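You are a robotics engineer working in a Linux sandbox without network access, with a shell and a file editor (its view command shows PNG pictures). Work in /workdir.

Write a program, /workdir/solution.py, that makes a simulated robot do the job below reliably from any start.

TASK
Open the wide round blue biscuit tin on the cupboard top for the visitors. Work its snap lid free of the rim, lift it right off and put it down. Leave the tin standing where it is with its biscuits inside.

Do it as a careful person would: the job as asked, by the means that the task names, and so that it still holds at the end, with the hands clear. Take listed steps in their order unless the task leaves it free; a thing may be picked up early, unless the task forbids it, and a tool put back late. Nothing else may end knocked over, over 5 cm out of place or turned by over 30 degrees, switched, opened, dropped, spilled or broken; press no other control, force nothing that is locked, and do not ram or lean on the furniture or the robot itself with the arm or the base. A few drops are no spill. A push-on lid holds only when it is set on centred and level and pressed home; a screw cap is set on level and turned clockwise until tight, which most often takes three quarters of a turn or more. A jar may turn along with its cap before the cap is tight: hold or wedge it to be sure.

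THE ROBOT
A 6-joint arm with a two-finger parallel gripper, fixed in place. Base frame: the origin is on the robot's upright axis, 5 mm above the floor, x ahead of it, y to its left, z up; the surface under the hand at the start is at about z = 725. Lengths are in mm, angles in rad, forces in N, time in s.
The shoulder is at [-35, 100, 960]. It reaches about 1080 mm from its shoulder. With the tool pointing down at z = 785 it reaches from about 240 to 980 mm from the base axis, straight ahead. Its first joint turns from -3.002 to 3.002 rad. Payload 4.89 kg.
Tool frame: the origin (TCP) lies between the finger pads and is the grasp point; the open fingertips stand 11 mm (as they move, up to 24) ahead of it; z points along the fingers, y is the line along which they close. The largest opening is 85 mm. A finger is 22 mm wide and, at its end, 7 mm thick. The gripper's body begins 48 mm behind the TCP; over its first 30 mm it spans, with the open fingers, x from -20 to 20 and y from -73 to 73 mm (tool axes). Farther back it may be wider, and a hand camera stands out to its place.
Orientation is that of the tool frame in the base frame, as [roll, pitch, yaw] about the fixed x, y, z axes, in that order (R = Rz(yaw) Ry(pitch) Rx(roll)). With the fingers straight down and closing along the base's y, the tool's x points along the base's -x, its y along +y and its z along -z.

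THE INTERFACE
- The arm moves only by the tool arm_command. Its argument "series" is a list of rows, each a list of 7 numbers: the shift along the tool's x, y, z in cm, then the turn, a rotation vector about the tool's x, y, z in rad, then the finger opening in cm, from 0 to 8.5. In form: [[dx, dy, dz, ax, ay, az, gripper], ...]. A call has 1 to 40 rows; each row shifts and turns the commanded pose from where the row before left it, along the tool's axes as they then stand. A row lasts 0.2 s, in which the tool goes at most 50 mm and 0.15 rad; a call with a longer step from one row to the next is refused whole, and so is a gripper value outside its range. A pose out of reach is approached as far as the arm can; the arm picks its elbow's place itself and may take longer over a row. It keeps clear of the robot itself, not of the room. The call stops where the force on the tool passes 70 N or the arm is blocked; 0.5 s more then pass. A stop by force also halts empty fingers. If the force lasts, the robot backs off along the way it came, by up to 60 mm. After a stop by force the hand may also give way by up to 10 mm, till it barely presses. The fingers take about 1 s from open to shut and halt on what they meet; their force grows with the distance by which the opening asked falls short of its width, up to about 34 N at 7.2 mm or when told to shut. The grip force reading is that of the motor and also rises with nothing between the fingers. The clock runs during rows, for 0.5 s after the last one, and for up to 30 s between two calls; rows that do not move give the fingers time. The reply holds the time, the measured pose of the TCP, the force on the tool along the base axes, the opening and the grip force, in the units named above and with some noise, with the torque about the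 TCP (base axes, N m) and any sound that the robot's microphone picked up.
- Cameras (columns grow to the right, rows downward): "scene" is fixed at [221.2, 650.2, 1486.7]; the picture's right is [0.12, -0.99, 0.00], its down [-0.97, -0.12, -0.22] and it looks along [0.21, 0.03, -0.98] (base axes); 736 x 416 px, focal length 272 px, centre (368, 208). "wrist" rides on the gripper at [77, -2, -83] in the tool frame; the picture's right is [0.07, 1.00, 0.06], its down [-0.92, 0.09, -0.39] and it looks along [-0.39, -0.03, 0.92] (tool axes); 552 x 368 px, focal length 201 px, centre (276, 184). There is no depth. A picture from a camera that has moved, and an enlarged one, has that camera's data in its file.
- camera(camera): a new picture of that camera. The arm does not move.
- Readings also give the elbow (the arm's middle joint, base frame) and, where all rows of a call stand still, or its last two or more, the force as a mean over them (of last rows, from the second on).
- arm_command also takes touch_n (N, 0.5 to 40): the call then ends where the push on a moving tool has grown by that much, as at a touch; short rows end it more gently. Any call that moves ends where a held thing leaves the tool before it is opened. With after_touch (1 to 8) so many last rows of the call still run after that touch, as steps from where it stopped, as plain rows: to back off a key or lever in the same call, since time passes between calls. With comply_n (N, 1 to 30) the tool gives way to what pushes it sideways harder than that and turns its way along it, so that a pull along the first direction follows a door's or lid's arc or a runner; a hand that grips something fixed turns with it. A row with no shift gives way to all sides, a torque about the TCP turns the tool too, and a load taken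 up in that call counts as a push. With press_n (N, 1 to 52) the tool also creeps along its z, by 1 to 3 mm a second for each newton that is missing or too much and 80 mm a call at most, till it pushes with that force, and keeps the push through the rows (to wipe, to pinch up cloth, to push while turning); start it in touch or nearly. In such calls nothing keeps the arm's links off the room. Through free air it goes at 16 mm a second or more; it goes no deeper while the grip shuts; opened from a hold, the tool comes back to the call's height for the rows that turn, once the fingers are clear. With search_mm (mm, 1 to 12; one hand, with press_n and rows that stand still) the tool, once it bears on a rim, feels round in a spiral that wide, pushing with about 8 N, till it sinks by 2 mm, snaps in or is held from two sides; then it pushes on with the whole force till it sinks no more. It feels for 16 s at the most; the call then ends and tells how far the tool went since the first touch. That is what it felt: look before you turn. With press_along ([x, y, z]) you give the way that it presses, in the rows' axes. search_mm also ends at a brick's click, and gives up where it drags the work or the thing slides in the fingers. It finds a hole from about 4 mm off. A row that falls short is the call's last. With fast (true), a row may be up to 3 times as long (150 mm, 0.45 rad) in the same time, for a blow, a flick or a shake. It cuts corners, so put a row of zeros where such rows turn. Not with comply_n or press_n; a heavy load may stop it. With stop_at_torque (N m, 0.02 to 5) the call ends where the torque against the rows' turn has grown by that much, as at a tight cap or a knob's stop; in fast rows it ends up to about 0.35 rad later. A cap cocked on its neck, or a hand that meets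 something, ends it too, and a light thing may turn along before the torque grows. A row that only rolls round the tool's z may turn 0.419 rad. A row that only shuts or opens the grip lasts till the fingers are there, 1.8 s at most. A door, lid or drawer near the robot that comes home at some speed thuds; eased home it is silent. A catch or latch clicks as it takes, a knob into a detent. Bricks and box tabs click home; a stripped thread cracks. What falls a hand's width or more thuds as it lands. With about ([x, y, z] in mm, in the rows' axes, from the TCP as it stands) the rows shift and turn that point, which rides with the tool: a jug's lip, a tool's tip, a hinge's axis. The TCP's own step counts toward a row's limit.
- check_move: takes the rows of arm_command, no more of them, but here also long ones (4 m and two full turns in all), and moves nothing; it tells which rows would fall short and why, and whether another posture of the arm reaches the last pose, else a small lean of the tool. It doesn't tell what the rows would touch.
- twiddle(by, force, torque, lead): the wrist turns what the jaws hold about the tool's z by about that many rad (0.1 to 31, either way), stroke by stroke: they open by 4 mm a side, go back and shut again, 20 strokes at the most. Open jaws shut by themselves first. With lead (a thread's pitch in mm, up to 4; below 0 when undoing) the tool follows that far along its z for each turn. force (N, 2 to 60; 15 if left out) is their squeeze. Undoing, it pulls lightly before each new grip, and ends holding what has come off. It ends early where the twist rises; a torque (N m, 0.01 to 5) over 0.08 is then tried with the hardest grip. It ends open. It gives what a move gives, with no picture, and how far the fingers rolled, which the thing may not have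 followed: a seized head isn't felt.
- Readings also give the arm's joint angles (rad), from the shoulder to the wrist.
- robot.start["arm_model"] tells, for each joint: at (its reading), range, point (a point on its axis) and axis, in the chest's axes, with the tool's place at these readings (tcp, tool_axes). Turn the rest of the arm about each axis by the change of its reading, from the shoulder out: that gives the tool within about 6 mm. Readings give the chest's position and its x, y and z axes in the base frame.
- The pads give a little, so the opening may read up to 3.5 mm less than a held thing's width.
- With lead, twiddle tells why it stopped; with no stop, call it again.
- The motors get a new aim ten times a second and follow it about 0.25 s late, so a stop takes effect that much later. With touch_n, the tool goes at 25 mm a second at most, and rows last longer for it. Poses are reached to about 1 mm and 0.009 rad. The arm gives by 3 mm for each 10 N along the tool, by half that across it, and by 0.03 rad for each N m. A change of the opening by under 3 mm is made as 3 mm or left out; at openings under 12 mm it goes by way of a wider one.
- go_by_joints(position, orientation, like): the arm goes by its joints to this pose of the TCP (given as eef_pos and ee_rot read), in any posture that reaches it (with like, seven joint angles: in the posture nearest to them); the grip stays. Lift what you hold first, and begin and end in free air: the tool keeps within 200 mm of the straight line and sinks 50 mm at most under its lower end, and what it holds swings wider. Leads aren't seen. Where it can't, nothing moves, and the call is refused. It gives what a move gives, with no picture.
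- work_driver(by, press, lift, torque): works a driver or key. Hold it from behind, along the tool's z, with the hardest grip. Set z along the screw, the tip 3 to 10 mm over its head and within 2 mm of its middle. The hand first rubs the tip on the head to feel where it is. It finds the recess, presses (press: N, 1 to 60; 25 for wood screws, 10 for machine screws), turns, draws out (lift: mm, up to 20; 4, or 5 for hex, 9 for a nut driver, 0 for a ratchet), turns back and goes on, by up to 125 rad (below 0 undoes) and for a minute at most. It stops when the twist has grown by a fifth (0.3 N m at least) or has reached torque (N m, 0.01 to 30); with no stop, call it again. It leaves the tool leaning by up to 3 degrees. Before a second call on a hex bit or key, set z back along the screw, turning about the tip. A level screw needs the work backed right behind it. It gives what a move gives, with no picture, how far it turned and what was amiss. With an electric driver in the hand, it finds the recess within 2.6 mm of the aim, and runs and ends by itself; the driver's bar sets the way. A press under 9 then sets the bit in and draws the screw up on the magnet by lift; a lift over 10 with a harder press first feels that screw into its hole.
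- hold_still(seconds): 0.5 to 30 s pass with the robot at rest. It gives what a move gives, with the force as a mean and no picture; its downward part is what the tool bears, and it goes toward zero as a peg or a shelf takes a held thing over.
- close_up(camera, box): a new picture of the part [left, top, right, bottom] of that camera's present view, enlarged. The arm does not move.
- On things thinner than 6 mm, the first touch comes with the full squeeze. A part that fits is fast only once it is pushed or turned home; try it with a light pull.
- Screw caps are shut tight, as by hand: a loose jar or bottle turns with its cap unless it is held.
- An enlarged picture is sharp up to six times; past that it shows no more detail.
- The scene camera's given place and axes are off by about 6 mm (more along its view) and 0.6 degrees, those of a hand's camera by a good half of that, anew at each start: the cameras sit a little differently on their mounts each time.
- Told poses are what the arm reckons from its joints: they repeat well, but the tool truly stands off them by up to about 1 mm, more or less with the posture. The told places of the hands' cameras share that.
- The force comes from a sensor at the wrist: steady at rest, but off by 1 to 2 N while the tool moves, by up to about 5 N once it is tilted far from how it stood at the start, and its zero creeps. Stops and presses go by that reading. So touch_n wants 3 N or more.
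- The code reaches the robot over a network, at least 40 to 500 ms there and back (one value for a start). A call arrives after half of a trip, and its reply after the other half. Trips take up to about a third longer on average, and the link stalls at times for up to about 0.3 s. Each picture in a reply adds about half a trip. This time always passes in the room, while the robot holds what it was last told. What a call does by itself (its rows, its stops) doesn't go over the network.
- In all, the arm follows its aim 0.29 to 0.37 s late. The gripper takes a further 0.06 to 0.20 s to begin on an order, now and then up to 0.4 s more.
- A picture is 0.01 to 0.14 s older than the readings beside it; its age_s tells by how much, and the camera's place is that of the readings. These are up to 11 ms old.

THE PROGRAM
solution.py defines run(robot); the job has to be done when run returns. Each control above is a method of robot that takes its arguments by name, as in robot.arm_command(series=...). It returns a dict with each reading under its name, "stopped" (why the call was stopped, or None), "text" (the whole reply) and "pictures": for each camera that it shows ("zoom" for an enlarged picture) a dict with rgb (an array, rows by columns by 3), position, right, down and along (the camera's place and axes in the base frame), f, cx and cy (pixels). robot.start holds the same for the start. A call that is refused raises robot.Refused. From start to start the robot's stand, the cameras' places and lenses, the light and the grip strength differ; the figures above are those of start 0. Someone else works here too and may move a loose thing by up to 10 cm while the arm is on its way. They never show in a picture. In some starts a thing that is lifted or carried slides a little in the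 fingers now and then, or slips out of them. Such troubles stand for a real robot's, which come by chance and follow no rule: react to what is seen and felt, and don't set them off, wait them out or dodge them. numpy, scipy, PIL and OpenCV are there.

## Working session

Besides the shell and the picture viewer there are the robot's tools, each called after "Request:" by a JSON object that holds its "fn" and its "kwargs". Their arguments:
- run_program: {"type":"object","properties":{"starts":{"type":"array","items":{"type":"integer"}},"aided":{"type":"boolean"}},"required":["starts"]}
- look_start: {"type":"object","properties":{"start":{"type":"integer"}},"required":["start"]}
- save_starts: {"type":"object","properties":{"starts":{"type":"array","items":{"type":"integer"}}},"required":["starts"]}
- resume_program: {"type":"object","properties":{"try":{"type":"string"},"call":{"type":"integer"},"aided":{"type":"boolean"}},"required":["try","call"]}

Start 0 reads:
time: 0.0
eef_pos: [384.6, 493.9, 1084.0]
ee_rot: [-3.142, 0.0, 3.142]
contact_force: [0.0, 0.0, 0.0]
torque: [0.0, 0.0, 0.0]
opening: 85.1
gripper_force: 0.1
joint angles: [0.761, 0.206, 0.0, 1.492, 1.698, 1.571, 0.761]
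elbow: [118.0, 65.0, 1376.0]
chest position: [-0.0, -0.0, 960.0]
chest axes: [[1.0, 0.0, 0.0], [0.0, 1.0, 0.0], [0.0, 0.0, 1.0]]
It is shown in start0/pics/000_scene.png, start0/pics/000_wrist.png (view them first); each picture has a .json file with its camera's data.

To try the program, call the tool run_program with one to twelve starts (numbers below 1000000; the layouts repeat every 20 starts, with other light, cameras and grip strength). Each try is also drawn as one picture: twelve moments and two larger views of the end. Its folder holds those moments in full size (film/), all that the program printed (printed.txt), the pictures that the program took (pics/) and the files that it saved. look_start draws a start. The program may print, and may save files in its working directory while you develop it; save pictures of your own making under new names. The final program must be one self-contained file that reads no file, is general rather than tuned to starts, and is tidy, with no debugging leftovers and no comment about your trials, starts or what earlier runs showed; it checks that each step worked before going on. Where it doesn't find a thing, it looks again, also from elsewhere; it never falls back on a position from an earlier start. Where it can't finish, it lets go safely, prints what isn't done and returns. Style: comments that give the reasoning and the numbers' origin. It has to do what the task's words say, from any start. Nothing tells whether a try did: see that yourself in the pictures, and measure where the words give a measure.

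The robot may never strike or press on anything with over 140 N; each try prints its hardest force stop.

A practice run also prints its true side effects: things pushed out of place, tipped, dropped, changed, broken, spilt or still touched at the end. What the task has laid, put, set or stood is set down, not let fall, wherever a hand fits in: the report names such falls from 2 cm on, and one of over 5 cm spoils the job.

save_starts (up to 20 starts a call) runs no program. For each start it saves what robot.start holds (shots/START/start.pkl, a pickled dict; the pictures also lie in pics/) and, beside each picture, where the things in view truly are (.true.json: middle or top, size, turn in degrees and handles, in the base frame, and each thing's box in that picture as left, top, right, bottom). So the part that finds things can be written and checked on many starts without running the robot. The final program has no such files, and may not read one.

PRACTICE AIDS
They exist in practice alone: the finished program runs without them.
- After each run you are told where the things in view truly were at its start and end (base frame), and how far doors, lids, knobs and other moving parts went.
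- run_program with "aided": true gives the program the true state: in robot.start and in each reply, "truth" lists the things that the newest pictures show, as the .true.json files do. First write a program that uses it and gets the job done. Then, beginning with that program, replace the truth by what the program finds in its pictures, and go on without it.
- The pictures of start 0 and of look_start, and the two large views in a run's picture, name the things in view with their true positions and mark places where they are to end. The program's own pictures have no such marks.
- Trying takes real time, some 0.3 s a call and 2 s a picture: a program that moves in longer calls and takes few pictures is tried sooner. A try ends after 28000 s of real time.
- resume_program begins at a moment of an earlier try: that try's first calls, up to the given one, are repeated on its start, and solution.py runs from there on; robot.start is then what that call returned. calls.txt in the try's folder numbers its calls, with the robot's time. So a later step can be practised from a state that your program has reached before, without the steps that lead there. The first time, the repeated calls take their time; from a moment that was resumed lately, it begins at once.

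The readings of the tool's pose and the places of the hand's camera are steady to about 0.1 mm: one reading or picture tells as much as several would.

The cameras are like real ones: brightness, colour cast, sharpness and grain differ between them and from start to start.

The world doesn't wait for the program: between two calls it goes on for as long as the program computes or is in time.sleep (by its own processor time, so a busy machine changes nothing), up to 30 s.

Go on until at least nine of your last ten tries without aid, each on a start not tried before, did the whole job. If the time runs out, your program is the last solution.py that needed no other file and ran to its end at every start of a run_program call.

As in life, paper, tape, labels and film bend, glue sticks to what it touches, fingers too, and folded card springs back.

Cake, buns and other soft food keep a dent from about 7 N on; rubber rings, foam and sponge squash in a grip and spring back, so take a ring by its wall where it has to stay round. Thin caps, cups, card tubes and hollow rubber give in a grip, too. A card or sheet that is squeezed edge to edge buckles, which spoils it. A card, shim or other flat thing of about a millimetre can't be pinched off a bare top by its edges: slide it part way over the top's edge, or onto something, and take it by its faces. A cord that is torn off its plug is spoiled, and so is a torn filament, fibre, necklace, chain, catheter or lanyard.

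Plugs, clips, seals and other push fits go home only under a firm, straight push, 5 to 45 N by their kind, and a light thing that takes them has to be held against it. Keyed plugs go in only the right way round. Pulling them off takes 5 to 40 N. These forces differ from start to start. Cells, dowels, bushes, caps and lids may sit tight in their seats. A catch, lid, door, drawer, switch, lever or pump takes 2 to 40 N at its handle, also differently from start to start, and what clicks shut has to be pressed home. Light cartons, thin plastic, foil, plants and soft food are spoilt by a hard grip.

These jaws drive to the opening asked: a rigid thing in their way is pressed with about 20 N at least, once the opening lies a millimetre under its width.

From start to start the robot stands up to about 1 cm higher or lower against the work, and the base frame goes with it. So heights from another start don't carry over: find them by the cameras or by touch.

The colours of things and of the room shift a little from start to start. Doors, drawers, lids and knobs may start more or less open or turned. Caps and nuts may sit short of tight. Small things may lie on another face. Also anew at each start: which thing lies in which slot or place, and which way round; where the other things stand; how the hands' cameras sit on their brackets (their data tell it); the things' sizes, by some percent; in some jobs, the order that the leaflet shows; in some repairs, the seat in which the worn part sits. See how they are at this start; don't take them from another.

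View /workdir/start0/pics/000_scene.png

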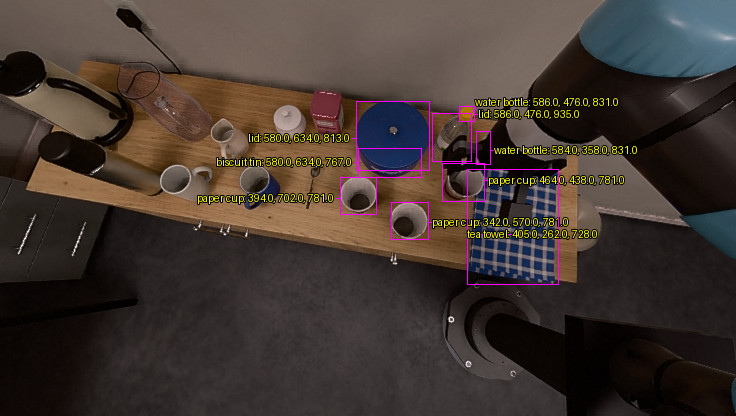

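View /workdir/start0/pics/000_wrist.png

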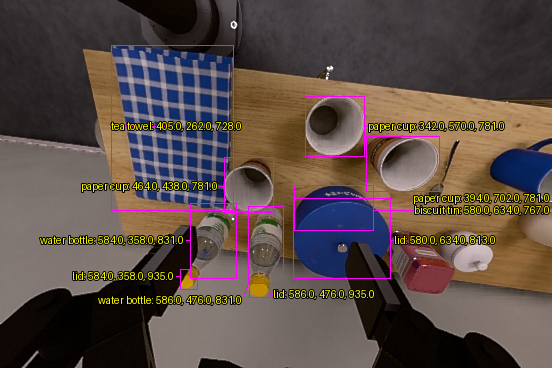

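```bash
cd /workdir; ls -laR . | head -50; cat start0/pics/*.json; nproc; free -g
```

```text
.:
total 16
drwxr-xr-x  4 agent agent 4096 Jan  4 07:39 .
drwxr-xr-x 22 root  root  4096 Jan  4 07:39 ..
drwxr-xr-x  2 agent agent 4096 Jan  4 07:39 pics
drwxr-xr-x  3 agent agent 4096 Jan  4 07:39 start0

./pics:
total 8
drwxr-xr-x 2 agent agent 4096 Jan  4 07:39 .
drwxr-xr-x 4 agent agent 4096 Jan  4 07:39 ..

./start0:
total 12
drwxr-xr-x 3 agent agent 4096 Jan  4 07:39 .
drwxr-xr-x 4 agent agent 4096 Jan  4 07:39 ..
drwxr-xr-x 2 agent agent 4096 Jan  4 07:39 pics

./start0/pics:
total 668
drwxr-xr-x 2 agent agent   4096 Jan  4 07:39 .
drwxr-xr-x 3 agent agent   4096 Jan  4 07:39 ..
-rw-r--r-- 1 agent agent    196 Jan  1  1970 000_scene.json
-rw-r--r-- 1 agent agent 386556 Jan  1  1970 000_scene.png
-rw-r--r-- 1 agent agent    198 Jan  1  1970 000_wrist.json
-rw-r--r-- 1 agent agent 275207 Jan  1  1970 000_wrist.png
{"position": [221.2, 650.2, 1486.7], "right": [0.1189, -0.9929, 0.0], "down": [-0.9695, -0.1161, -0.2158], "along": [0.2143, 0.0257, -0.9764], "f": 272.0, "cx": 368.0, "cy": 208.0, "age_s": 0.108}{"position": [306.3, 492.8, 1166.6], "right": [-0.0703, 0.9955, -0.0637], "down": [0.9185, 0.0896, 0.3852], "along": [0.3892, -0.0314, -0.9207], "f": 200.7, "cx": 276.0, "cy": 184.0, "age_s": 0.032}2
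               total        used        free      shared  buff/cache   available
Mem:               3           0           3           0           0           3
Swap:              0           0           0
```

Request:
{"fn": "save_starts", "kwargs": {"starts": [0,1,2,3,4,5,6,7,8,9,10,11,12,13,14,15,16,17,18,19]}}

```text
shots/0: start.pkl, pics/000_scene.true.json, pics/000_wrist.true.json
shots/1: start.pkl, pics/000_scene.true.json, pics/000_wrist.true.json
shots/2: start.pkl, pics/000_scene.true.json, pics/000_wrist.true.json
shots/3: start.pkl, pics/000_scene.true.json, pics/000_wrist.true.json
shots/4: start.pkl, pics/000_scene.true.json, pics/000_wrist.true.json
shots/5: start.pkl, pics/000_scene.true.json, pics/000_wrist.true.json
shots/6: start.pkl, pics/000_scene.true.json, pics/000_wrist.true.json
shots/7: start.pkl, pics/000_scene.true.json, pics/000_wrist.true.json
shots/8: start.pkl, pics/000_scene.true.json, pics/000_wrist.true.json
shots/9: start.pkl, pics/000_scene.true.json, pics/000_wrist.true.json
shots/10: start.pkl, pics/000_scene.true.json, pics/000_wrist.true.json
shots/11: start.pkl, pics/000_scene.true.json, pics/000_wrist.true.json
shots/12: start.pkl, pics/000_scene.true.json, pics/000_wrist.true.json
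shots/13: start.pkl, pics/000_scene.true.json, pics/000_wrist.true.json
shots/14: start.pkl, pics/000_scene.true.json, pics/000_wrist.true.json
shots/15: start.pkl, pics/000_scene.true.json, pics/000_wrist.true.json
shots/16: start.pkl, pics/000_scene.true.json, pics/000_wrist.true.json
shots/17: start.pkl, pics/000_scene.true.json, pics/000_wrist.true.json
shots/18: start.pkl, pics/000_scene.true.json, pics/000_wrist.true.json
shots/19: start.pkl, pics/000_scene.true.json, pics/000_wrist.true.json
```

```bash
cd /workdir; ls shots/0 shots/0/pics; cat shots/0/pics/000_scene.true.json; echo; python3 -c "
import pickle
d=pickle.load(open('shots/0/start.pkl','rb'))
for k,v in d.items():
    if k!='pictures': print(k,v)
    else: print({c:{a:(b if a!='rgb' else b.shape) for a,b in p.items()} for c,p in v.items()})
"; python3 -c "import cv2,scipy,numpy,sys;print(cv2.__version__,scipy.__version__,numpy.__version__,sys.version)"; pip list 2>/dev/null
```

```text
shots/0:
pics
start.pkl

shots/0/pics:
000_scene.json
000_scene.png
000_scene.true.json
000_wrist.json
000_wrist.png
000_wrist.true.json
{"time_s": 0.0, "things": [{"name": "biscuit tin", "centre": [580.0, 634.0, 767.0], "size": [196.0, 196.0, 85.0], "yaw": -92.0, "tilt": 0, "foot_top_z": [725.0, 810.0], "box": [358, 148, 421, 177]}, {"name": "lid", "centre": [586.0, 476.0, 935.0], "size": [32.0, 32.0, 13.0], "yaw": -60.0, "tilt": 0, "foot_top_z": [928.0, 941.0], "box": [459, 106, 474, 121]}, {"name": "lid", "centre": [584.0, 358.0, 935.0], "size": [32.0, 32.0, 13.0], "yaw": -132.0, "tilt": 0, "foot_top_z": [928.0, 941.0]}, {"name": "paper cup", "centre": [342.0, 570.0, 781.0], "size": [90.0, 88.0, 112.0], "yaw": -165.0, "tilt": 0, "foot_top_z": [725.0, 837.0], "box": [391, 202, 428, 239]}, {"name": "paper cup", "centre":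 [464.0, 438.0, 781.0], "size": [90.0, 88.0, 112.0], "yaw": 13.0, "tilt": 0, "foot_top_z": [725.0, 837.0], "box": [442, 163, 484, 201]}, {"name": "water bottle", "centre": [586.0, 476.0, 831.0], "size": [64.0, 64.0, 213.0], "yaw": -60.0, "tilt": 0, "foot_top_z": [725.0, 938.0], "box": [432, 113, 471, 161]}, {"name": "water bottle", "centre": [584.0, 358.0, 831.0], "size": [64.0, 64.0, 213.0], "yaw": -132.0, "tilt": 0, "foot_top_z": [725.0, 938.0], "box": [476, 131, 490, 164]}, {"name": "lid", "centre": [580.0, 634.0, 813.0], "size": [202.0, 202.0, 34.0], "yaw": -92.0, "tilt": 0, "foot_top_z": [796.0, 830.0], "handles": [[580.0, 634.0, 825.0]], "box": [356, 101, 429, 170]}, {"name": "paper cup", "centre": [394.0, 702.0, 781.0], "size": [90.0, 88.0, 112.0], "yaw": -16.0, "tilt": 0, "foot_top_z": [725.0, 837.0], "box": [340, 177, 376, 214]}, {"name": "tea towel", "centre": [405.0, 262.0, 728.0], "corners": [[573.0, 366.0, 730.0], [243.0, 383.0, 722.0], [238.0, 152.0, 726.0], [565.0, 138.0, 725.0]], "top_z": 744.0, "own_corners": [[243.0, 383.0, 722.0], [245.0, 378.0, 725.0], [251.0, 379.0, 729.0], [256.0, 379.0, 731.0]], "lies_open": 0.27, "box": [467, 169, 558, 284]}]}
stopped None
text time: 0.0
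eef_pos: [384.6, 493.9, 1084.0]
ee_rot: [-3.142, 0.0, 3.142]
contact_force: [0.0, 0.0, 0.0]
torque: [0.0, 0.0, 0.0]
opening: 85.1
gripper_force: 0.1
joint angles: [0.761, 0.206, 0.0, 1.492, 1.698, 1.571, 0.761]
elbow: [118.0, 65.0, 1376.0]
chest position: [-0.0, -0.0, 960.0]
chest axes: [[1.0, 0.0, 0.0], [0.0, 1.0, 0.0], [0.0, 0.0, 1.0]]
time 0.0
eef_pos [384.6, 493.9, 1084.0]
ee_rot [-3.142, 0.0, 3.142]
contact_force [0.0, 0.0, 0.0]
torque [0.0, 0.0, 0.0]
opening 85.1
gripper_force 0.1
joint angles [0.761, 0.206, 0.0, 1.492, 1.698, 1.571, 0.761]
elbow [118.0, 65.0, 1376.0]
chest position [-0.0, -0.0, 960.0]
chest axes [[1.0, 0.0, 0.0], [0.0, 1.0, 0.0], [0.0, 0.0, 1.0]]
{'scene': {'position': array([ 221.2,  650.2, 1486.7]), 'right': array([ 0.1189, -0.9929,  0.    ]), 'down': array([-0.9695, -0.1161, -0.2158]), 'along': array([ 0.2143,  0.0257, -0.9764]), 'f': 272.0, 'cx': 368.0, 'cy': 208.0, 'age_s': 0.108, 'rgb': (416, 736, 3)}, 'wrist': {'position': array([ 306.3,  492.8, 1166.6]), 'right': array([-0.0703,  0.9955, -0.0637]), 'down': array([0.9185, 0.0896, 0.3852]), 'along': array([ 0.3892, -0.0314, -0.9207]), 'f': 200.7, 'cx': 276.0, 'cy': 184.0, 'age_s': 0.032, 'rgb': (368, 552, 3)}}
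arm_model {'at': [0.76079, 0.20612, 0.0, 1.49191, 1.69786, 1.5708, 0.76061], 'range': [[-2.96706, 2.96706], [-1.65806, 1.95477], [0.0, 0.0], [0.03491, 2.86234], [-1.15192, 4.76475], [-2.96706, 2.96706], [-3.05433, 3.05433]], 'point': [[60.0, 0.0, 0.0], [-35.1, 100.0, 0.0], [-35.1, 100.0, 0.0], [118.2, 65.0, 416.0], [399.8, 333.1, 366.3], [312.2, 425.1, 366.3], [384.7, 494.1, 266.3]], 'axis': [[0.0, 0.0, 1.0], [-0.6895, 0.7243, 0.0], [0.0, 0.0, 0.0], [-0.6895, 0.7243, 0.0], [0.6895, -0.7243, 0.0], [-0.7243, -0.6895, 0.0002], [-0.0001, -0.0001, -1.0]], 'slides': [False, False, False, False, False, False, False], 'tcp': [384.7, 494.0, 124.2], 'tool_axes': [[-1.0, -0.0002, 0.0001], [-0.0002, 1.0, -0.0001], [-0.0001, -0.0001, -1.0]]}
4.12.0 1.16.1 2.3.5 3.13.15 (main, Aug  5 2026, 12:25:43) [GCC 15.3.0]
```

```bash
cd /workdir; cat > dump.py <<'E'
import json,pickle,sys
for s in range(20):
    d=pickle.load(open(f'shots/{s}/start.pkl','rb'))
    T={}
    for c in('scene','wrist'):
        for t in json.load(open(f'shots/{s}/pics/000_{c}.true.json'))['things']:
            T[(t['name'],tuple(t['centre']))]=t
    print('==',s,d['eef_pos'],d['ee_rot'],d['pictures']['scene']['position'],d['pictures']['scene']['f'],d['pictures']['wrist']['f'],d['chest position'])
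    for (n,c),t in T.items():
        if n=='lid' and t['size'][0]<60: continue
        print('  ',n,c,t.get('size'),t.get('foot_top_z'),t.get('handles',''))
E
python3 dump.py
python3 -c "
from PIL import Image
for k in range(0,20,10):
  im=Image.new('RGB',(736*2,416*5))
  for i in range(10):
    im.paste(Image.open(f'shots/{k+i}/pics/000_scene.png'),(736*(i%2),416*(i//2)))
  im.save(f'm{k}.png')
"
```

```text
== 0 [384.6, 493.9, 1084.0] [-3.142, 0.0, 3.142] [ 221.2  650.2 1486.7] 272.0 200.7 [-0.0, -0.0, 960.0]
   biscuit tin (580.0, 634.0, 767.0) [196.0, 196.0, 85.0] [725.0, 810.0] 
   paper cup (342.0, 570.0, 781.0) [90.0, 88.0, 112.0] [725.0, 837.0] 
   paper cup (464.0, 438.0, 781.0) [90.0, 88.0, 112.0] [725.0, 837.0] 
   water bottle (586.0, 476.0, 831.0) [64.0, 64.0, 213.0] [725.0, 938.0] 
   water bottle (584.0, 358.0, 831.0) [64.0, 64.0, 213.0] [725.0, 938.0] 
   lid (580.0, 634.0, 813.0) [202.0, 202.0, 34.0] [796.0, 830.0] [[580.0, 634.0, 825.0]]
   paper cup (394.0, 702.0, 781.0) [90.0, 88.0, 112.0] [725.0, 837.0] 
   tea towel (405.0, 262.0, 728.0) None None 
== 1 [321.9, 415.6, 1004.3] [-3.141, 0.0, -3.14] [  50.8  497.4 1485.1] 247.5 176.2 [0.2, -0.0, 959.8]
   biscuit tin (517.0, 646.0, 765.0) [196.0, 196.0, 85.0] [723.0, 808.0] 
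   paper cup (365.0, 473.0, 779.0) [90.0, 88.0, 112.0] [723.0, 835.0] 
   paper cup (287.0, 578.0, 779.0) [90.0, 88.0, 112.0] [723.0, 835.0] 
   water bottle (537.0, 371.0, 829.0) [64.0, 64.0, 213.0] [723.0, 936.0] 
   tea towel (364.0, 265.0, 725.0) None None 
   water bottle (616.0, 488.0, 829.0) [64.0, 64.0, 213.0] [723.0, 936.0] 
   lid (517.0, 646.0, 811.0) [202.0, 202.0, 34.0] [794.0, 828.0] [[517.0, 646.0, 823.0]]
   paper cup (314.0, 702.0, 779.0) [90.0, 88.0, 112.0] [723.0, 835.0] 
== 2 [356.4, 446.5, 1028.8] [-3.142, 0.0, -3.14] [ 399.8  648.  1331. ] 304.3 183.7 [-0.1, 0.0, 959.9]
   biscuit tin (521.0, 636.0, 771.0) [196.0, 196.0, 85.0] [729.0, 814.0] 
   paper cup (431.0, 484.0, 785.0) [90.0, 88.0, 112.0] [729.0, 841.0] 
   paper cup (323.0, 528.0, 785.0) [90.0, 88.0, 112.0] [729.0, 841.0] 
   water bottle (547.0, 362.0, 835.0) [64.0, 64.0, 213.0] [729.0, 942.0] 
   water bottle (595.0, 495.0, 835.0) [64.0, 64.0, 213.0] [729.0, 942.0] 
   lid (521.0, 636.0, 817.0) [202.0, 202.0, 34.0] [800.0, 834.0] [[521.0, 636.0, 829.0]]
   paper cup (344.0, 669.0, 785.0) [90.0, 88.0, 112.0] [729.0, 841.0] 
   tea towel (376.0, 252.0, 732.0) None None 
== 3 [560.8, 1.4, 1096.7] [3.14, 0.0, -3.14] [ 399.5  497.8 1500.5] 223.1 185.3 [-0.0, 0.1, 959.8]
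   biscuit tin (603.0, 606.0, 781.0) [196.0, 196.0, 85.0] [738.0, 823.0] 
   water bottle (594.0, 331.0, 845.0) [64.0, 64.0, 213.0] [738.0, 951.0] 
== 4 [59.5, 608.4, 993.2] [-3.141, 0.0, -3.142] [ 399.5  651.4 1485.8] 338.4 195.2 [0.0, 0.0, 959.9]
   biscuit tin (489.0, 672.0, 766.0) [196.0, 196.0, 85.0] [724.0, 809.0] 
   paper cup (284.0, 709.0, 780.0) [90.0, 88.0, 112.0] [724.0, 836.0] 
   paper cup (331.0, 599.0, 780.0) [90.0, 88.0, 112.0] [724.0, 836.0] 
   paper cup (354.0, 472.0, 780.0) [90.0, 88.0, 112.0] [724.0, 836.0] 
   teaspoon (309.0, 809.0, 731.0) [140.0, 29.0, 14.0] [724.0, 738.0] [[291.0, 816.0, 731.0]]
== 5 [535.5, 164.2, 1049.6] [3.138, 0.0, -3.14] [ 224.   499.5 1340.6] 310.1 203.5 [0.2, 0.0, 959.8]
   biscuit tin (506.0, 731.0, 780.0) [196.0, 196.0, 85.0] [737.0, 822.0] 
   water bottle (551.0, 459.0, 844.0) [64.0, 64.0, 213.0] [737.0, 950.0] 
   tea towel (388.0, 337.0, 740.0) None None 
== 6 [168.6, 578.6, 1032.0] [3.141, 0.0, -3.142] [ 398.8  649.5 1333.2] 223.1 195.8 [-0.2, 0.1, 959.9]
   biscuit tin (490.0, 682.0, 774.0) [196.0, 196.0, 85.0] [731.0, 816.0] 
   paper cup (276.0, 597.0, 788.0) [90.0, 88.0, 112.0] [731.0, 844.0] 
   paper cup (285.0, 767.0, 788.0) [90.0, 88.0, 112.0] [731.0, 844.0] 
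   paper cup (404.0, 483.0, 788.0) [90.0, 88.0, 112.0] [731.0, 844.0] 
   lid (490.0, 682.0, 819.0) [202.0, 202.0, 34.0] [802.0, 836.0] [[490.0, 682.0, 832.0]]
   water bottle (555.0, 538.0, 838.0) [64.0, 64.0, 213.0] [731.0, 944.0] 
   water bottle (526.0, 409.0, 838.0) [64.0, 64.0, 213.0] [731.0, 944.0] 
   tea towel (359.0, 293.0, 734.0) None None 
== 7 [155.9, 466.3, 1068.8] [3.142, 0.002, 3.142] [ 398.6  650.9 1495.6] 264.6 191.3 [-0.0, -0.0, 959.8]
   biscuit tin (572.0, 724.0, 776.0) [196.0, 196.0, 85.0] [734.0, 819.0] 
   paper cup (365.0, 611.0, 790.0) [90.0, 88.0, 112.0] [734.0, 846.0] 
   paper cup (310.0, 748.0, 790.0) [90.0, 88.0, 112.0] [734.0, 846.0] 
   tea towel (422.0, 342.0, 736.0) None None 
   paper cup (488.0, 544.0, 790.0) [90.0, 88.0, 112.0] [734.0, 846.0] 
== 8 [110.6, 557.4, 1045.0] [3.141, 0.0, 3.141] [ 398.1  501.4 1339.7] 262.5 192.5 [0.1, -0.1, 960.1]
   biscuit tin (501.0, 707.0, 780.0) [196.0, 196.0, 85.0] [738.0, 823.0] 
   paper cup (327.0, 596.0, 794.0) [90.0, 88.0, 112.0] [738.0, 850.0] 
   paper cup (237.0, 742.0, 794.0) [90.0, 88.0, 112.0] [738.0, 850.0] 
   paper cup (420.0, 522.0, 794.0) [90.0, 88.0, 112.0] [738.0, 850.0] 
== 9 [550.3, 93.0, 1073.8] [3.142, -0.001, 3.14] [ 399.1  498.5 1495. ] 234.0 213.2 [0.0, -0.1, 959.9]
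   biscuit tin (620.0, 645.0, 776.0) [196.0, 196.0, 85.0] [733.0, 818.0] 
   water bottle (610.0, 370.0, 840.0) [64.0, 64.0, 213.0] [733.0, 946.0] 
   tea towel (426.0, 283.0, 736.0) None None 
   water bottle (599.0, 458.0, 840.0) [64.0, 64.0, 213.0] [733.0, 946.0] 
== 10 [-1.1, 451.8, 1034.6] [-3.142, 0.0, 3.14] [ 398.3  500.3 1487.5] 243.4 193.9 [-0.0, -0.1, 960.1]
   biscuit tin (582.0, 632.0, 768.0) [196.0, 196.0, 85.0] [726.0, 811.0] 
   paper cup (345.0, 577.0, 782.0) [90.0, 88.0, 112.0] [726.0, 838.0] 
== 11 [29.3, 556.8, 1062.8] [-3.142, 0.0, -3.141] [ 398.6  648.6 1486.7] 281.4 194.5 [0.1, -0.2, 960.2]
   biscuit tin (504.0, 678.0, 767.0) [196.0, 196.0, 85.0] [725.0, 810.0] 
   paper cup (284.0, 572.0, 781.0) [90.0, 88.0, 112.0] [725.0, 837.0] 
   paper cup (323.0, 716.0, 781.0) [90.0, 88.0, 112.0] [725.0, 837.0] 
== 12 [553.5, 85.3, 1029.5] [-3.141, 0.0, -3.141] [ 222.4  498.4 1482.6] 278.7 185.2 [-0.1, 0.1, 960.0]
   biscuit tin (543.0, 661.0, 763.0) [196.0, 196.0, 85.0] [720.0, 805.0] 
   water bottle (560.0, 386.0, 827.0) [64.0, 64.0, 213.0] [720.0, 933.0] 
   tea towel (386.0, 281.0, 723.0) None None 
== 13 [316.3, 351.3, 1022.3] [-3.142, 0.0, -3.14] [  53.1  498.7 1341.8] 277.3 218.1 [0.0, 0.1, 960.0]
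   biscuit tin (538.0, 704.0, 781.0) [196.0, 196.0, 85.0] [739.0, 824.0] 
   paper cup (400.0, 505.0, 795.0) [90.0, 88.0, 112.0] [739.0, 851.0] 
   tea towel (395.0, 319.0, 742.0) None None 
   water bottle (565.0, 430.0, 845.0) [64.0, 64.0, 213.0] [739.0, 952.0] 
   paper cup (346.0, 643.0, 795.0) [90.0, 88.0, 112.0] [739.0, 851.0] 
   water bottle (618.0, 549.0, 845.0) [64.0, 64.0, 213.0] [739.0, 952.0] 
== 14 [-10.7, 481.0, 1102.3] [3.14, 0.0, 3.141] [  47.9 -495.5 1339.5] 263.1 186.5 [0.1, 0.0, 960.1]
   biscuit tin (569.0, 624.0, 778.0) [196.0, 196.0, 85.0] [735.0, 820.0] 
== 15 [189.4, 604.7, 1023.2] [-3.14, 0.002, 3.14] [ 399.1  502.7 1336.2] 275.9 183.3 [0.1, -0.1, 960.0]
   biscuit tin (587.0, 640.0, 776.0) [196.0, 196.0, 85.0] [734.0, 819.0] 
   paper cup (340.0, 692.0, 790.0) [90.0, 88.0, 112.0] [734.0, 846.0] 
   paper cup (418.0, 597.0, 790.0) [90.0, 88.0, 112.0] [734.0, 846.0] 
   paper cup (435.0, 456.0, 790.0) [90.0, 88.0, 112.0] [734.0, 846.0] 
   teaspoon (401.0, 828.0, 741.0) [140.0, 29.0, 14.0] [734.0, 748.0] [[395.0, 810.0, 741.0]]
   lid (587.0, 640.0, 822.0) [202.0, 202.0, 34.0] [805.0, 839.0] [[587.0, 640.0, 834.0]]
== 16 [-11.9, 446.5, 1038.9] [-3.14, 0.0, 3.142] [ 398.7  503.6 1493.2] 223.1 174.2 [-0.0, -0.0, 960.1]
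   biscuit tin (521.0, 657.0, 773.0) [196.0, 196.0, 85.0] [730.0, 815.0] 
   paper cup (273.0, 575.0, 786.0) [90.0, 88.0, 112.0] [730.0, 842.0] 
   paper cup (354.0, 472.0, 786.0) [90.0, 88.0, 112.0] [730.0, 842.0] 
== 17 [271.6, 576.2, 1034.9] [-3.141, 0.0, -3.14] [ 399.5  649.7 1336.5] 298.6 214.7 [0.0, 0.1, 960.0]
   biscuit tin (548.0, 650.0, 777.0) [196.0, 196.0, 85.0] [735.0, 820.0] 
   paper cup (321.0, 583.0, 791.0) [90.0, 88.0, 112.0] [735.0, 847.0] 
   paper cup (443.0, 501.0, 791.0) [90.0, 88.0, 112.0] [735.0, 847.0] 
   paper cup (358.0, 753.0, 791.0) [90.0, 88.0, 112.0] [735.0, 847.0] 
   lid (548.0, 650.0, 823.0) [202.0, 202.0, 34.0] [806.0, 840.0] [[548.0, 650.0, 835.0]]
   water bottle (552.0, 487.0, 841.0) [64.0, 64.0, 213.0] [735.0, 948.0] 
   water bottle (560.0, 375.0, 841.0) [64.0, 64.0, 213.0] [735.0, 948.0] 
   tea towel (384.0, 273.0, 737.0) None None 
   teaspoon (395.0, 867.0, 742.0) [140.0, 29.0, 14.0] [735.0, 749.0] [[376.0, 867.0, 742.0]]
== 18 [525.5, 195.1, 1016.7] [-3.142, 0.0, -3.141] [ 223.5  499.  1331. ] 287.5 178.8 [0.1, -0.0, 960.1]
   biscuit tin (539.0, 693.0, 771.0) [196.0, 196.0, 85.0] [728.0, 813.0] 
   water bottle (559.0, 418.0, 835.0) [64.0, 64.0, 213.0] [728.0, 941.0] 
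   tea towel (386.0, 311.0, 731.0) None None 
   water bottle (577.0, 530.0, 835.0) [64.0, 64.0, 213.0] [728.0, 941.0] 
   paper cup (404.0, 503.0, 784.0) [90.0, 88.0, 112.0] [728.0, 840.0] 
== 19 [563.0, 84.4, 1071.0] [3.142, 0.0, 3.142] [ 401.1  646.8 1323.6] 223.1 175.3 [0.0, 0.1, 959.9]
   biscuit tin (551.0, 617.0, 763.0) [196.0, 196.0, 85.0] [721.0, 806.0] 
   water bottle (565.0, 342.0, 827.0) [64.0, 64.0, 213.0] [721.0, 934.0] 
   tea towel (390.0, 239.0, 724.0) None None 
```

View /workdir/m0.png

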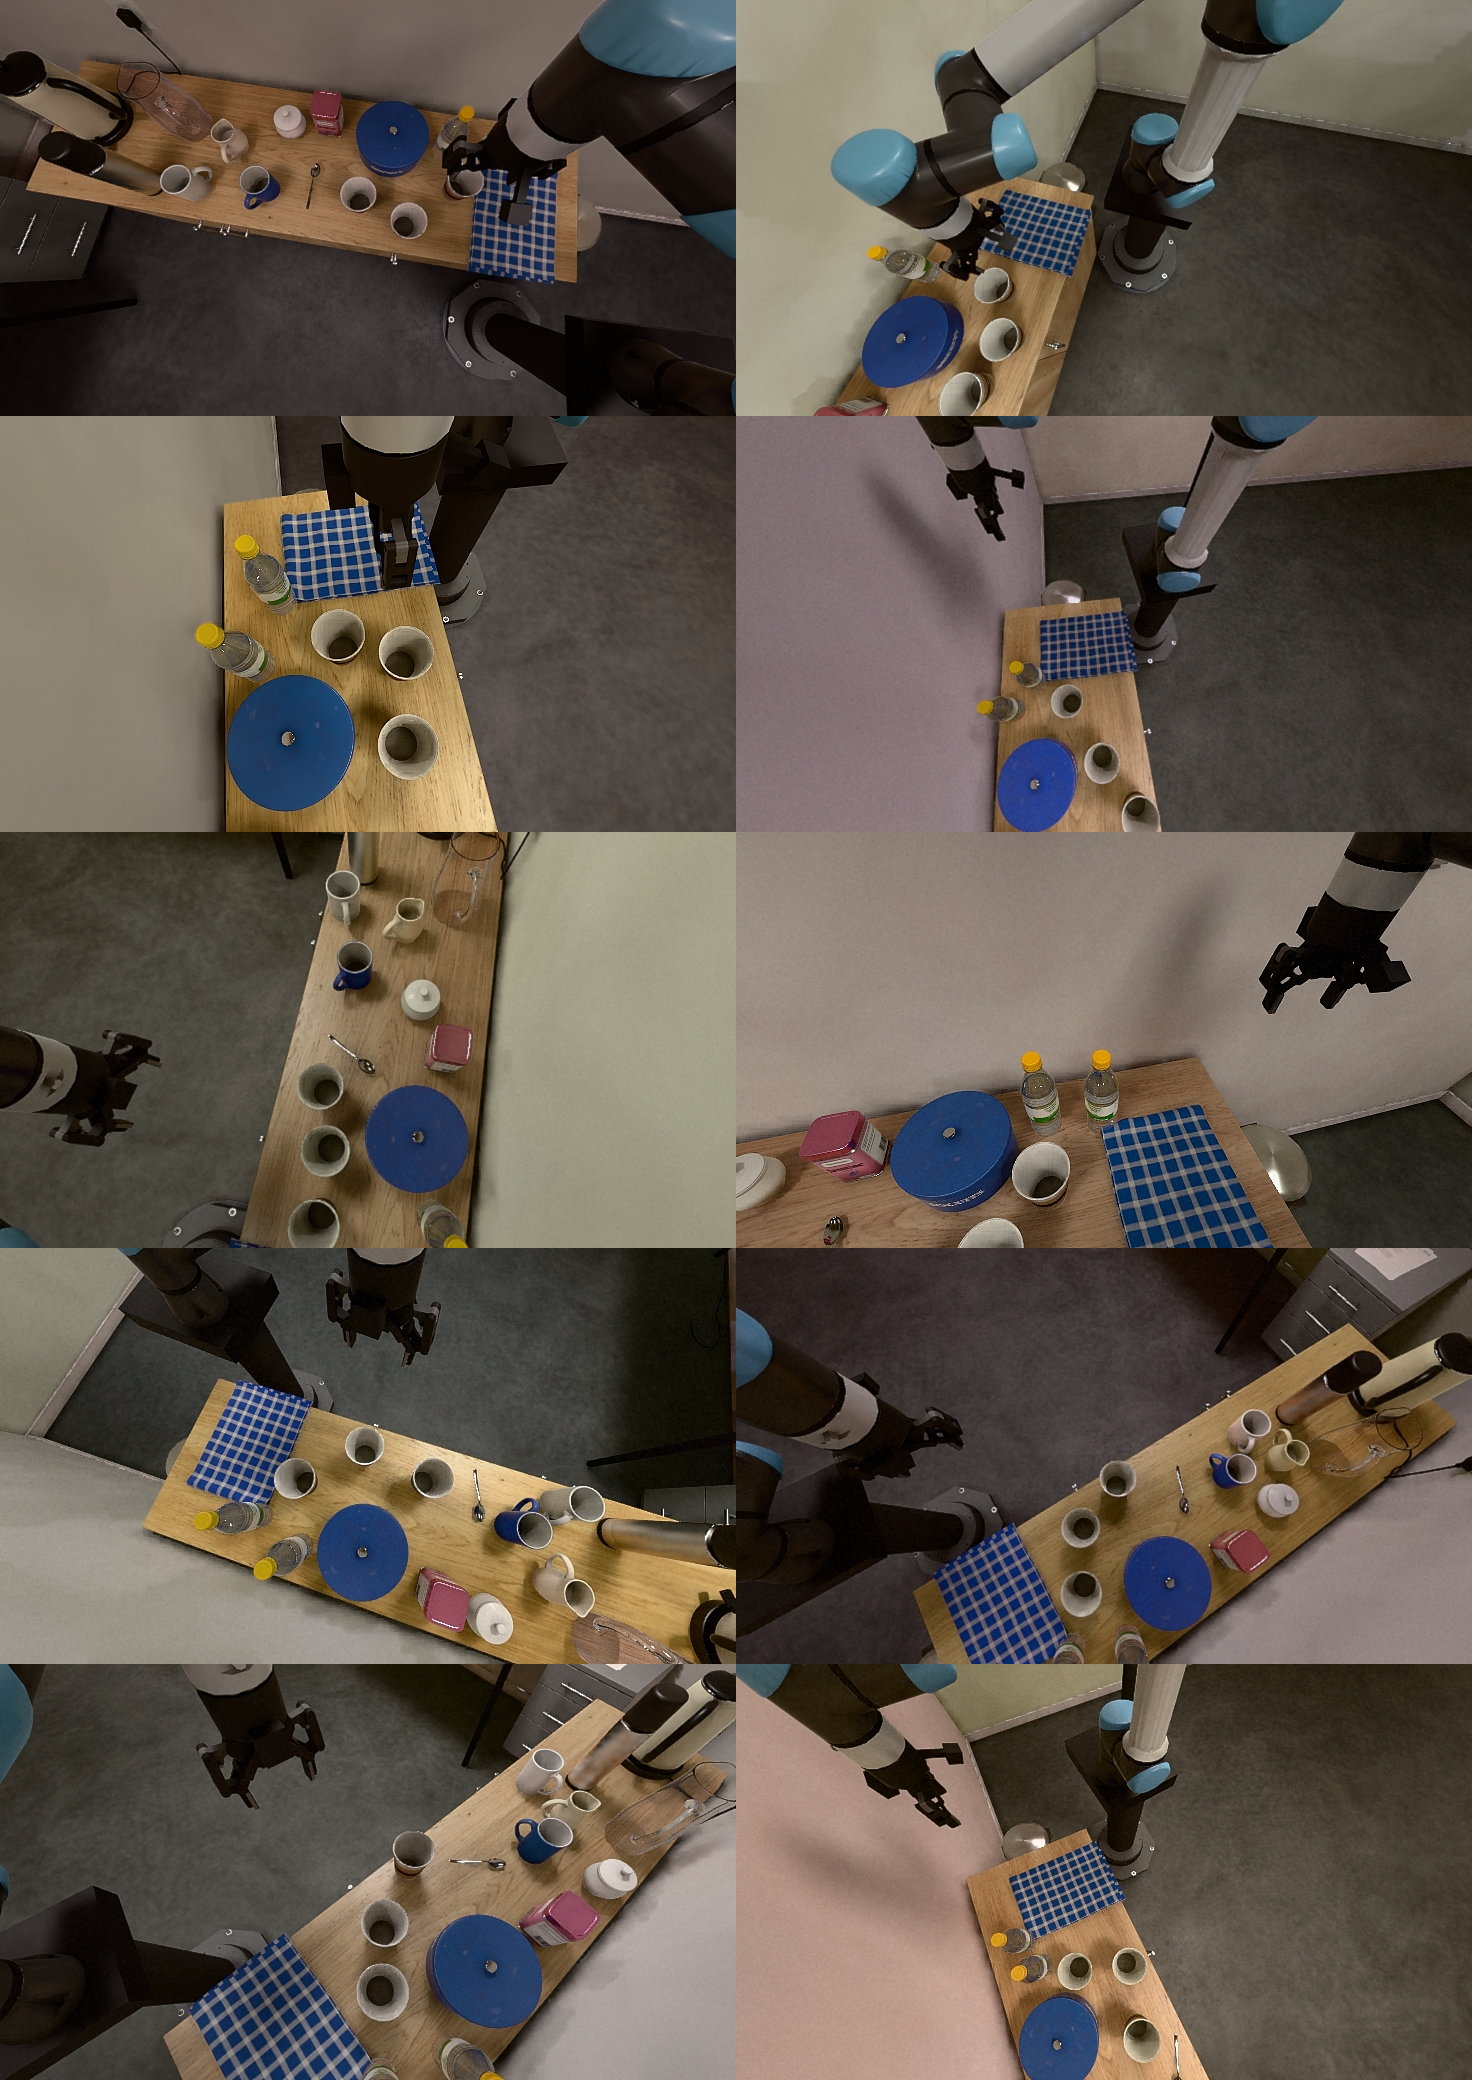

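View /workdir/m10.png

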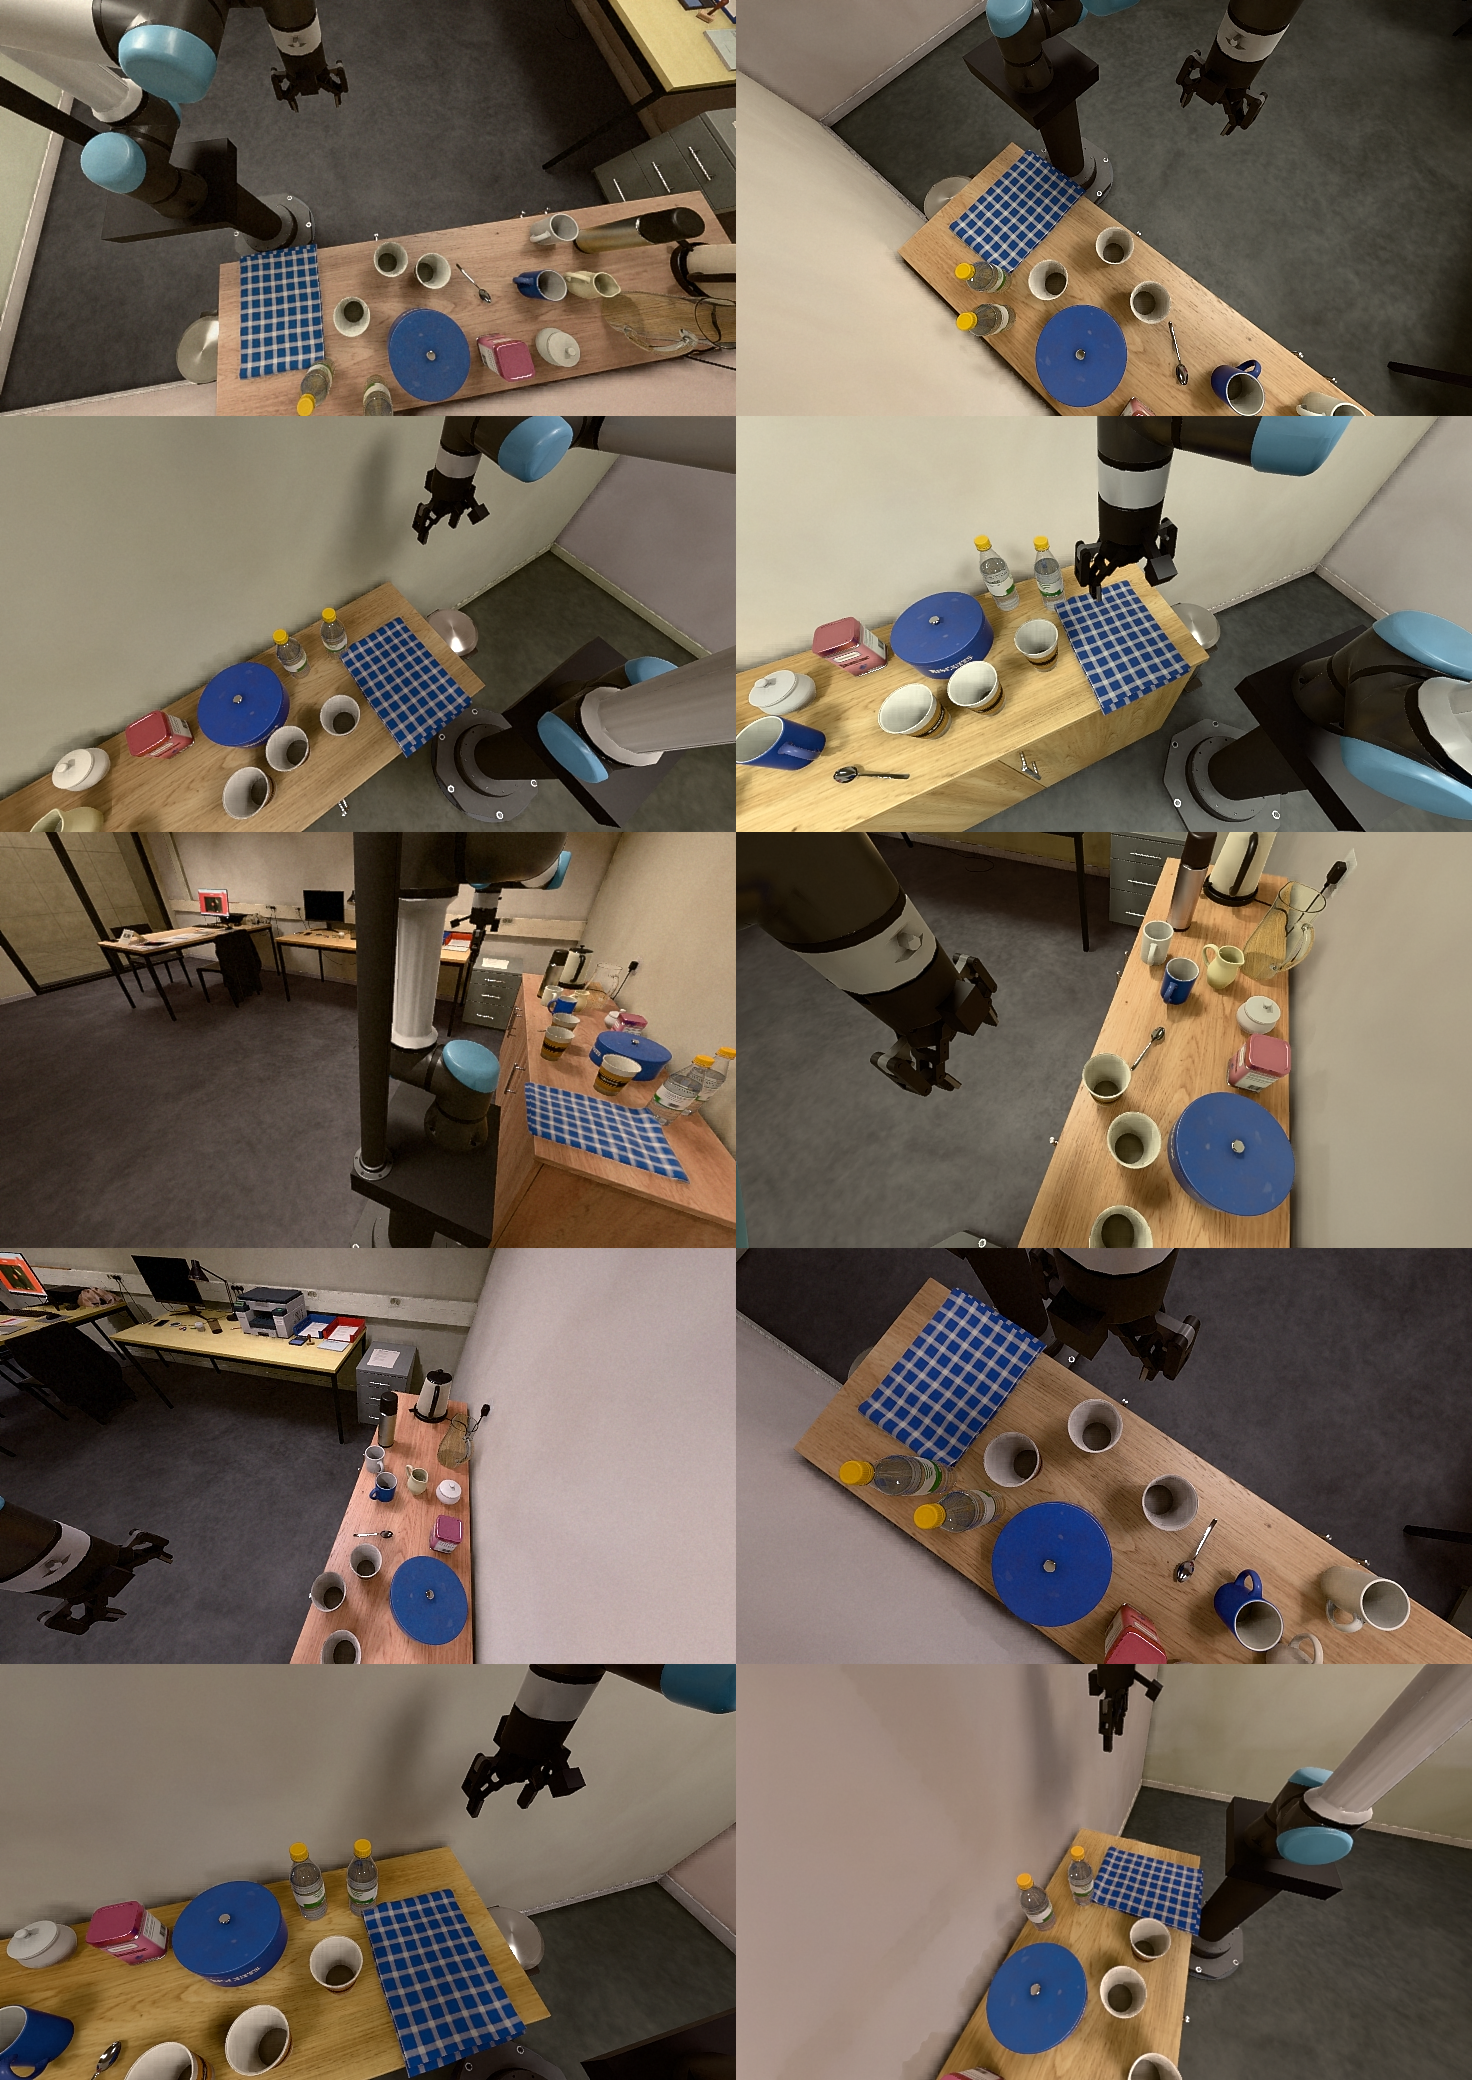

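```bash
cd /workdir; cat > base.py <<'E'
import numpy as np, time
from scipy.spatial.transform import Rotation as Rot
np.set_printoptions(precision=2, suppress=True, linewidth=200)
def down(yaw):
    return Rot.from_euler('z',yaw).as_matrix()@np.diag([-1.,1,-1])
class Arm:
    def __init__(s,robot):
        s.r=robot; s.last=robot.start; s.grip=min(85,robot.start['opening'])
    @property
    def p(s): return np.array(s.last['eef_pos'],float)
    @property
    def R(s): return Rot.from_euler('xyz',s.last['ee_rot']).as_matrix()
    def show(s,tag=''):
        l=s.last
        extra=[x for x in l['text'].split('\n') if not x.startswith(('time','eef_pos','ee_rot','contact_force','torque','opening','gripper_force','joint','elbow','chest'))]
        print(tag,l['time'],l['eef_pos'],l['ee_rot'],'F',l['contact_force'],'T',l['torque'],'o',l['opening'],l['gripper_force'],l['stopped'],extra)
    def cmd(s,rows,**k):
        s.last=s.r.arm_command(series=[[float(x) for x in r] for r in rows],**k); return s.last
    def move(s,p,R=None,step=40,astep=0.13,grip=None,**k):
        if grip is not None: s.grip=grip
        p0,R0=s.p,s.R
        if R is None: R=R0
        rv=Rot.from_matrix(R0.T@R).as_rotvec(); d=np.array(p)-p0
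        n=max(1,int(np.ceil(max(np.linalg.norm(d)/step,np.linalg.norm(rv)/astep))))
        rows=[]
        for i in range(n):
            Ri=R0@Rot.from_rotvec(rv*i/n).as_matrix()
            rows.append([*(Ri.T@d/n/10),*(rv/n),s.grip/10])
        for i in range(0,n,40):
            s.cmd(rows[i:i+40],**k)
            if s.last['stopped']: break
        return s.last
    def still(s,n=3,grip=None):
        if grip is not None: s.grip=grip
        return s.cmd([[0,0,0,0,0,0,s.grip/10]]*n)
def truth(rep,name,big=True):
    for t in rep.get('truth',[]) or []:
        if t['name']==name and (t.get('size',[999])[0]>100): return t
def tshow(rep):
    for n in('biscuit tin','lid'):
        t=truth(rep,n)
        if t: print('     ',n,t['centre'],t['tilt'],t['yaw'],t['foot_top_z'])
E
cat > e1.py <<'E'
def run(robot):
    a=Arm(robot)
    print(robot.start.keys(), type(robot.start['truth']))
    t=truth(robot.start,'biscuit tin'); c=np.array(t['centre']); top=t['foot_top_z'][1]
    R=down(0)
    a.move([c[0]-40,c[1],top+220],R); a.show('above'); print(a.last.keys(), a.last['pictures'].keys()); print(a.last['text'])
    a.move([c[0],c[1],top+100],R); a.show('above')
    robot.camera(camera='wrist')
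    a.move([c[0],c[1],top+40],R); a.show('above')
    r=robot.camera(camera='wrist')
    P=r['pictures']['wrist']; d=np.array([c[0],c[1],top+12])-P['position']
    u=P['cx']+P['f']*d@P['right']/(d@P['along']); v=P['cy']+P['f']*d@P['down']/(d@P['along'])
    robot.close_up(camera='wrist',box=[int(u-48),int(v-32),int(u+48),int(v+32)])
    a.move([c[0],c[1],top+29],R,grip=45); a.show('low')
    a.still(1,grip=0); a.show('shut'); a.still(4); a.show('shut')
    tshow(robot.camera(camera='wrist'))
    for i in range(14):
        a.cmd([[0,0,-0.1,0,0,0,0]]+[[0]*7]*3); a.show('up%d'%i)
        if i%3==1: tshow(robot.camera(camera='scene'))
    a.cmd([[0,0,0.2,0,0,0,0]]*7+[[0]*7]*3); a.show('down')
    a.still(1,grip=50); a.move(a.p+[0,0,100])
E
cat base.py e1.py > solution.py
```

```text
(no output)
```

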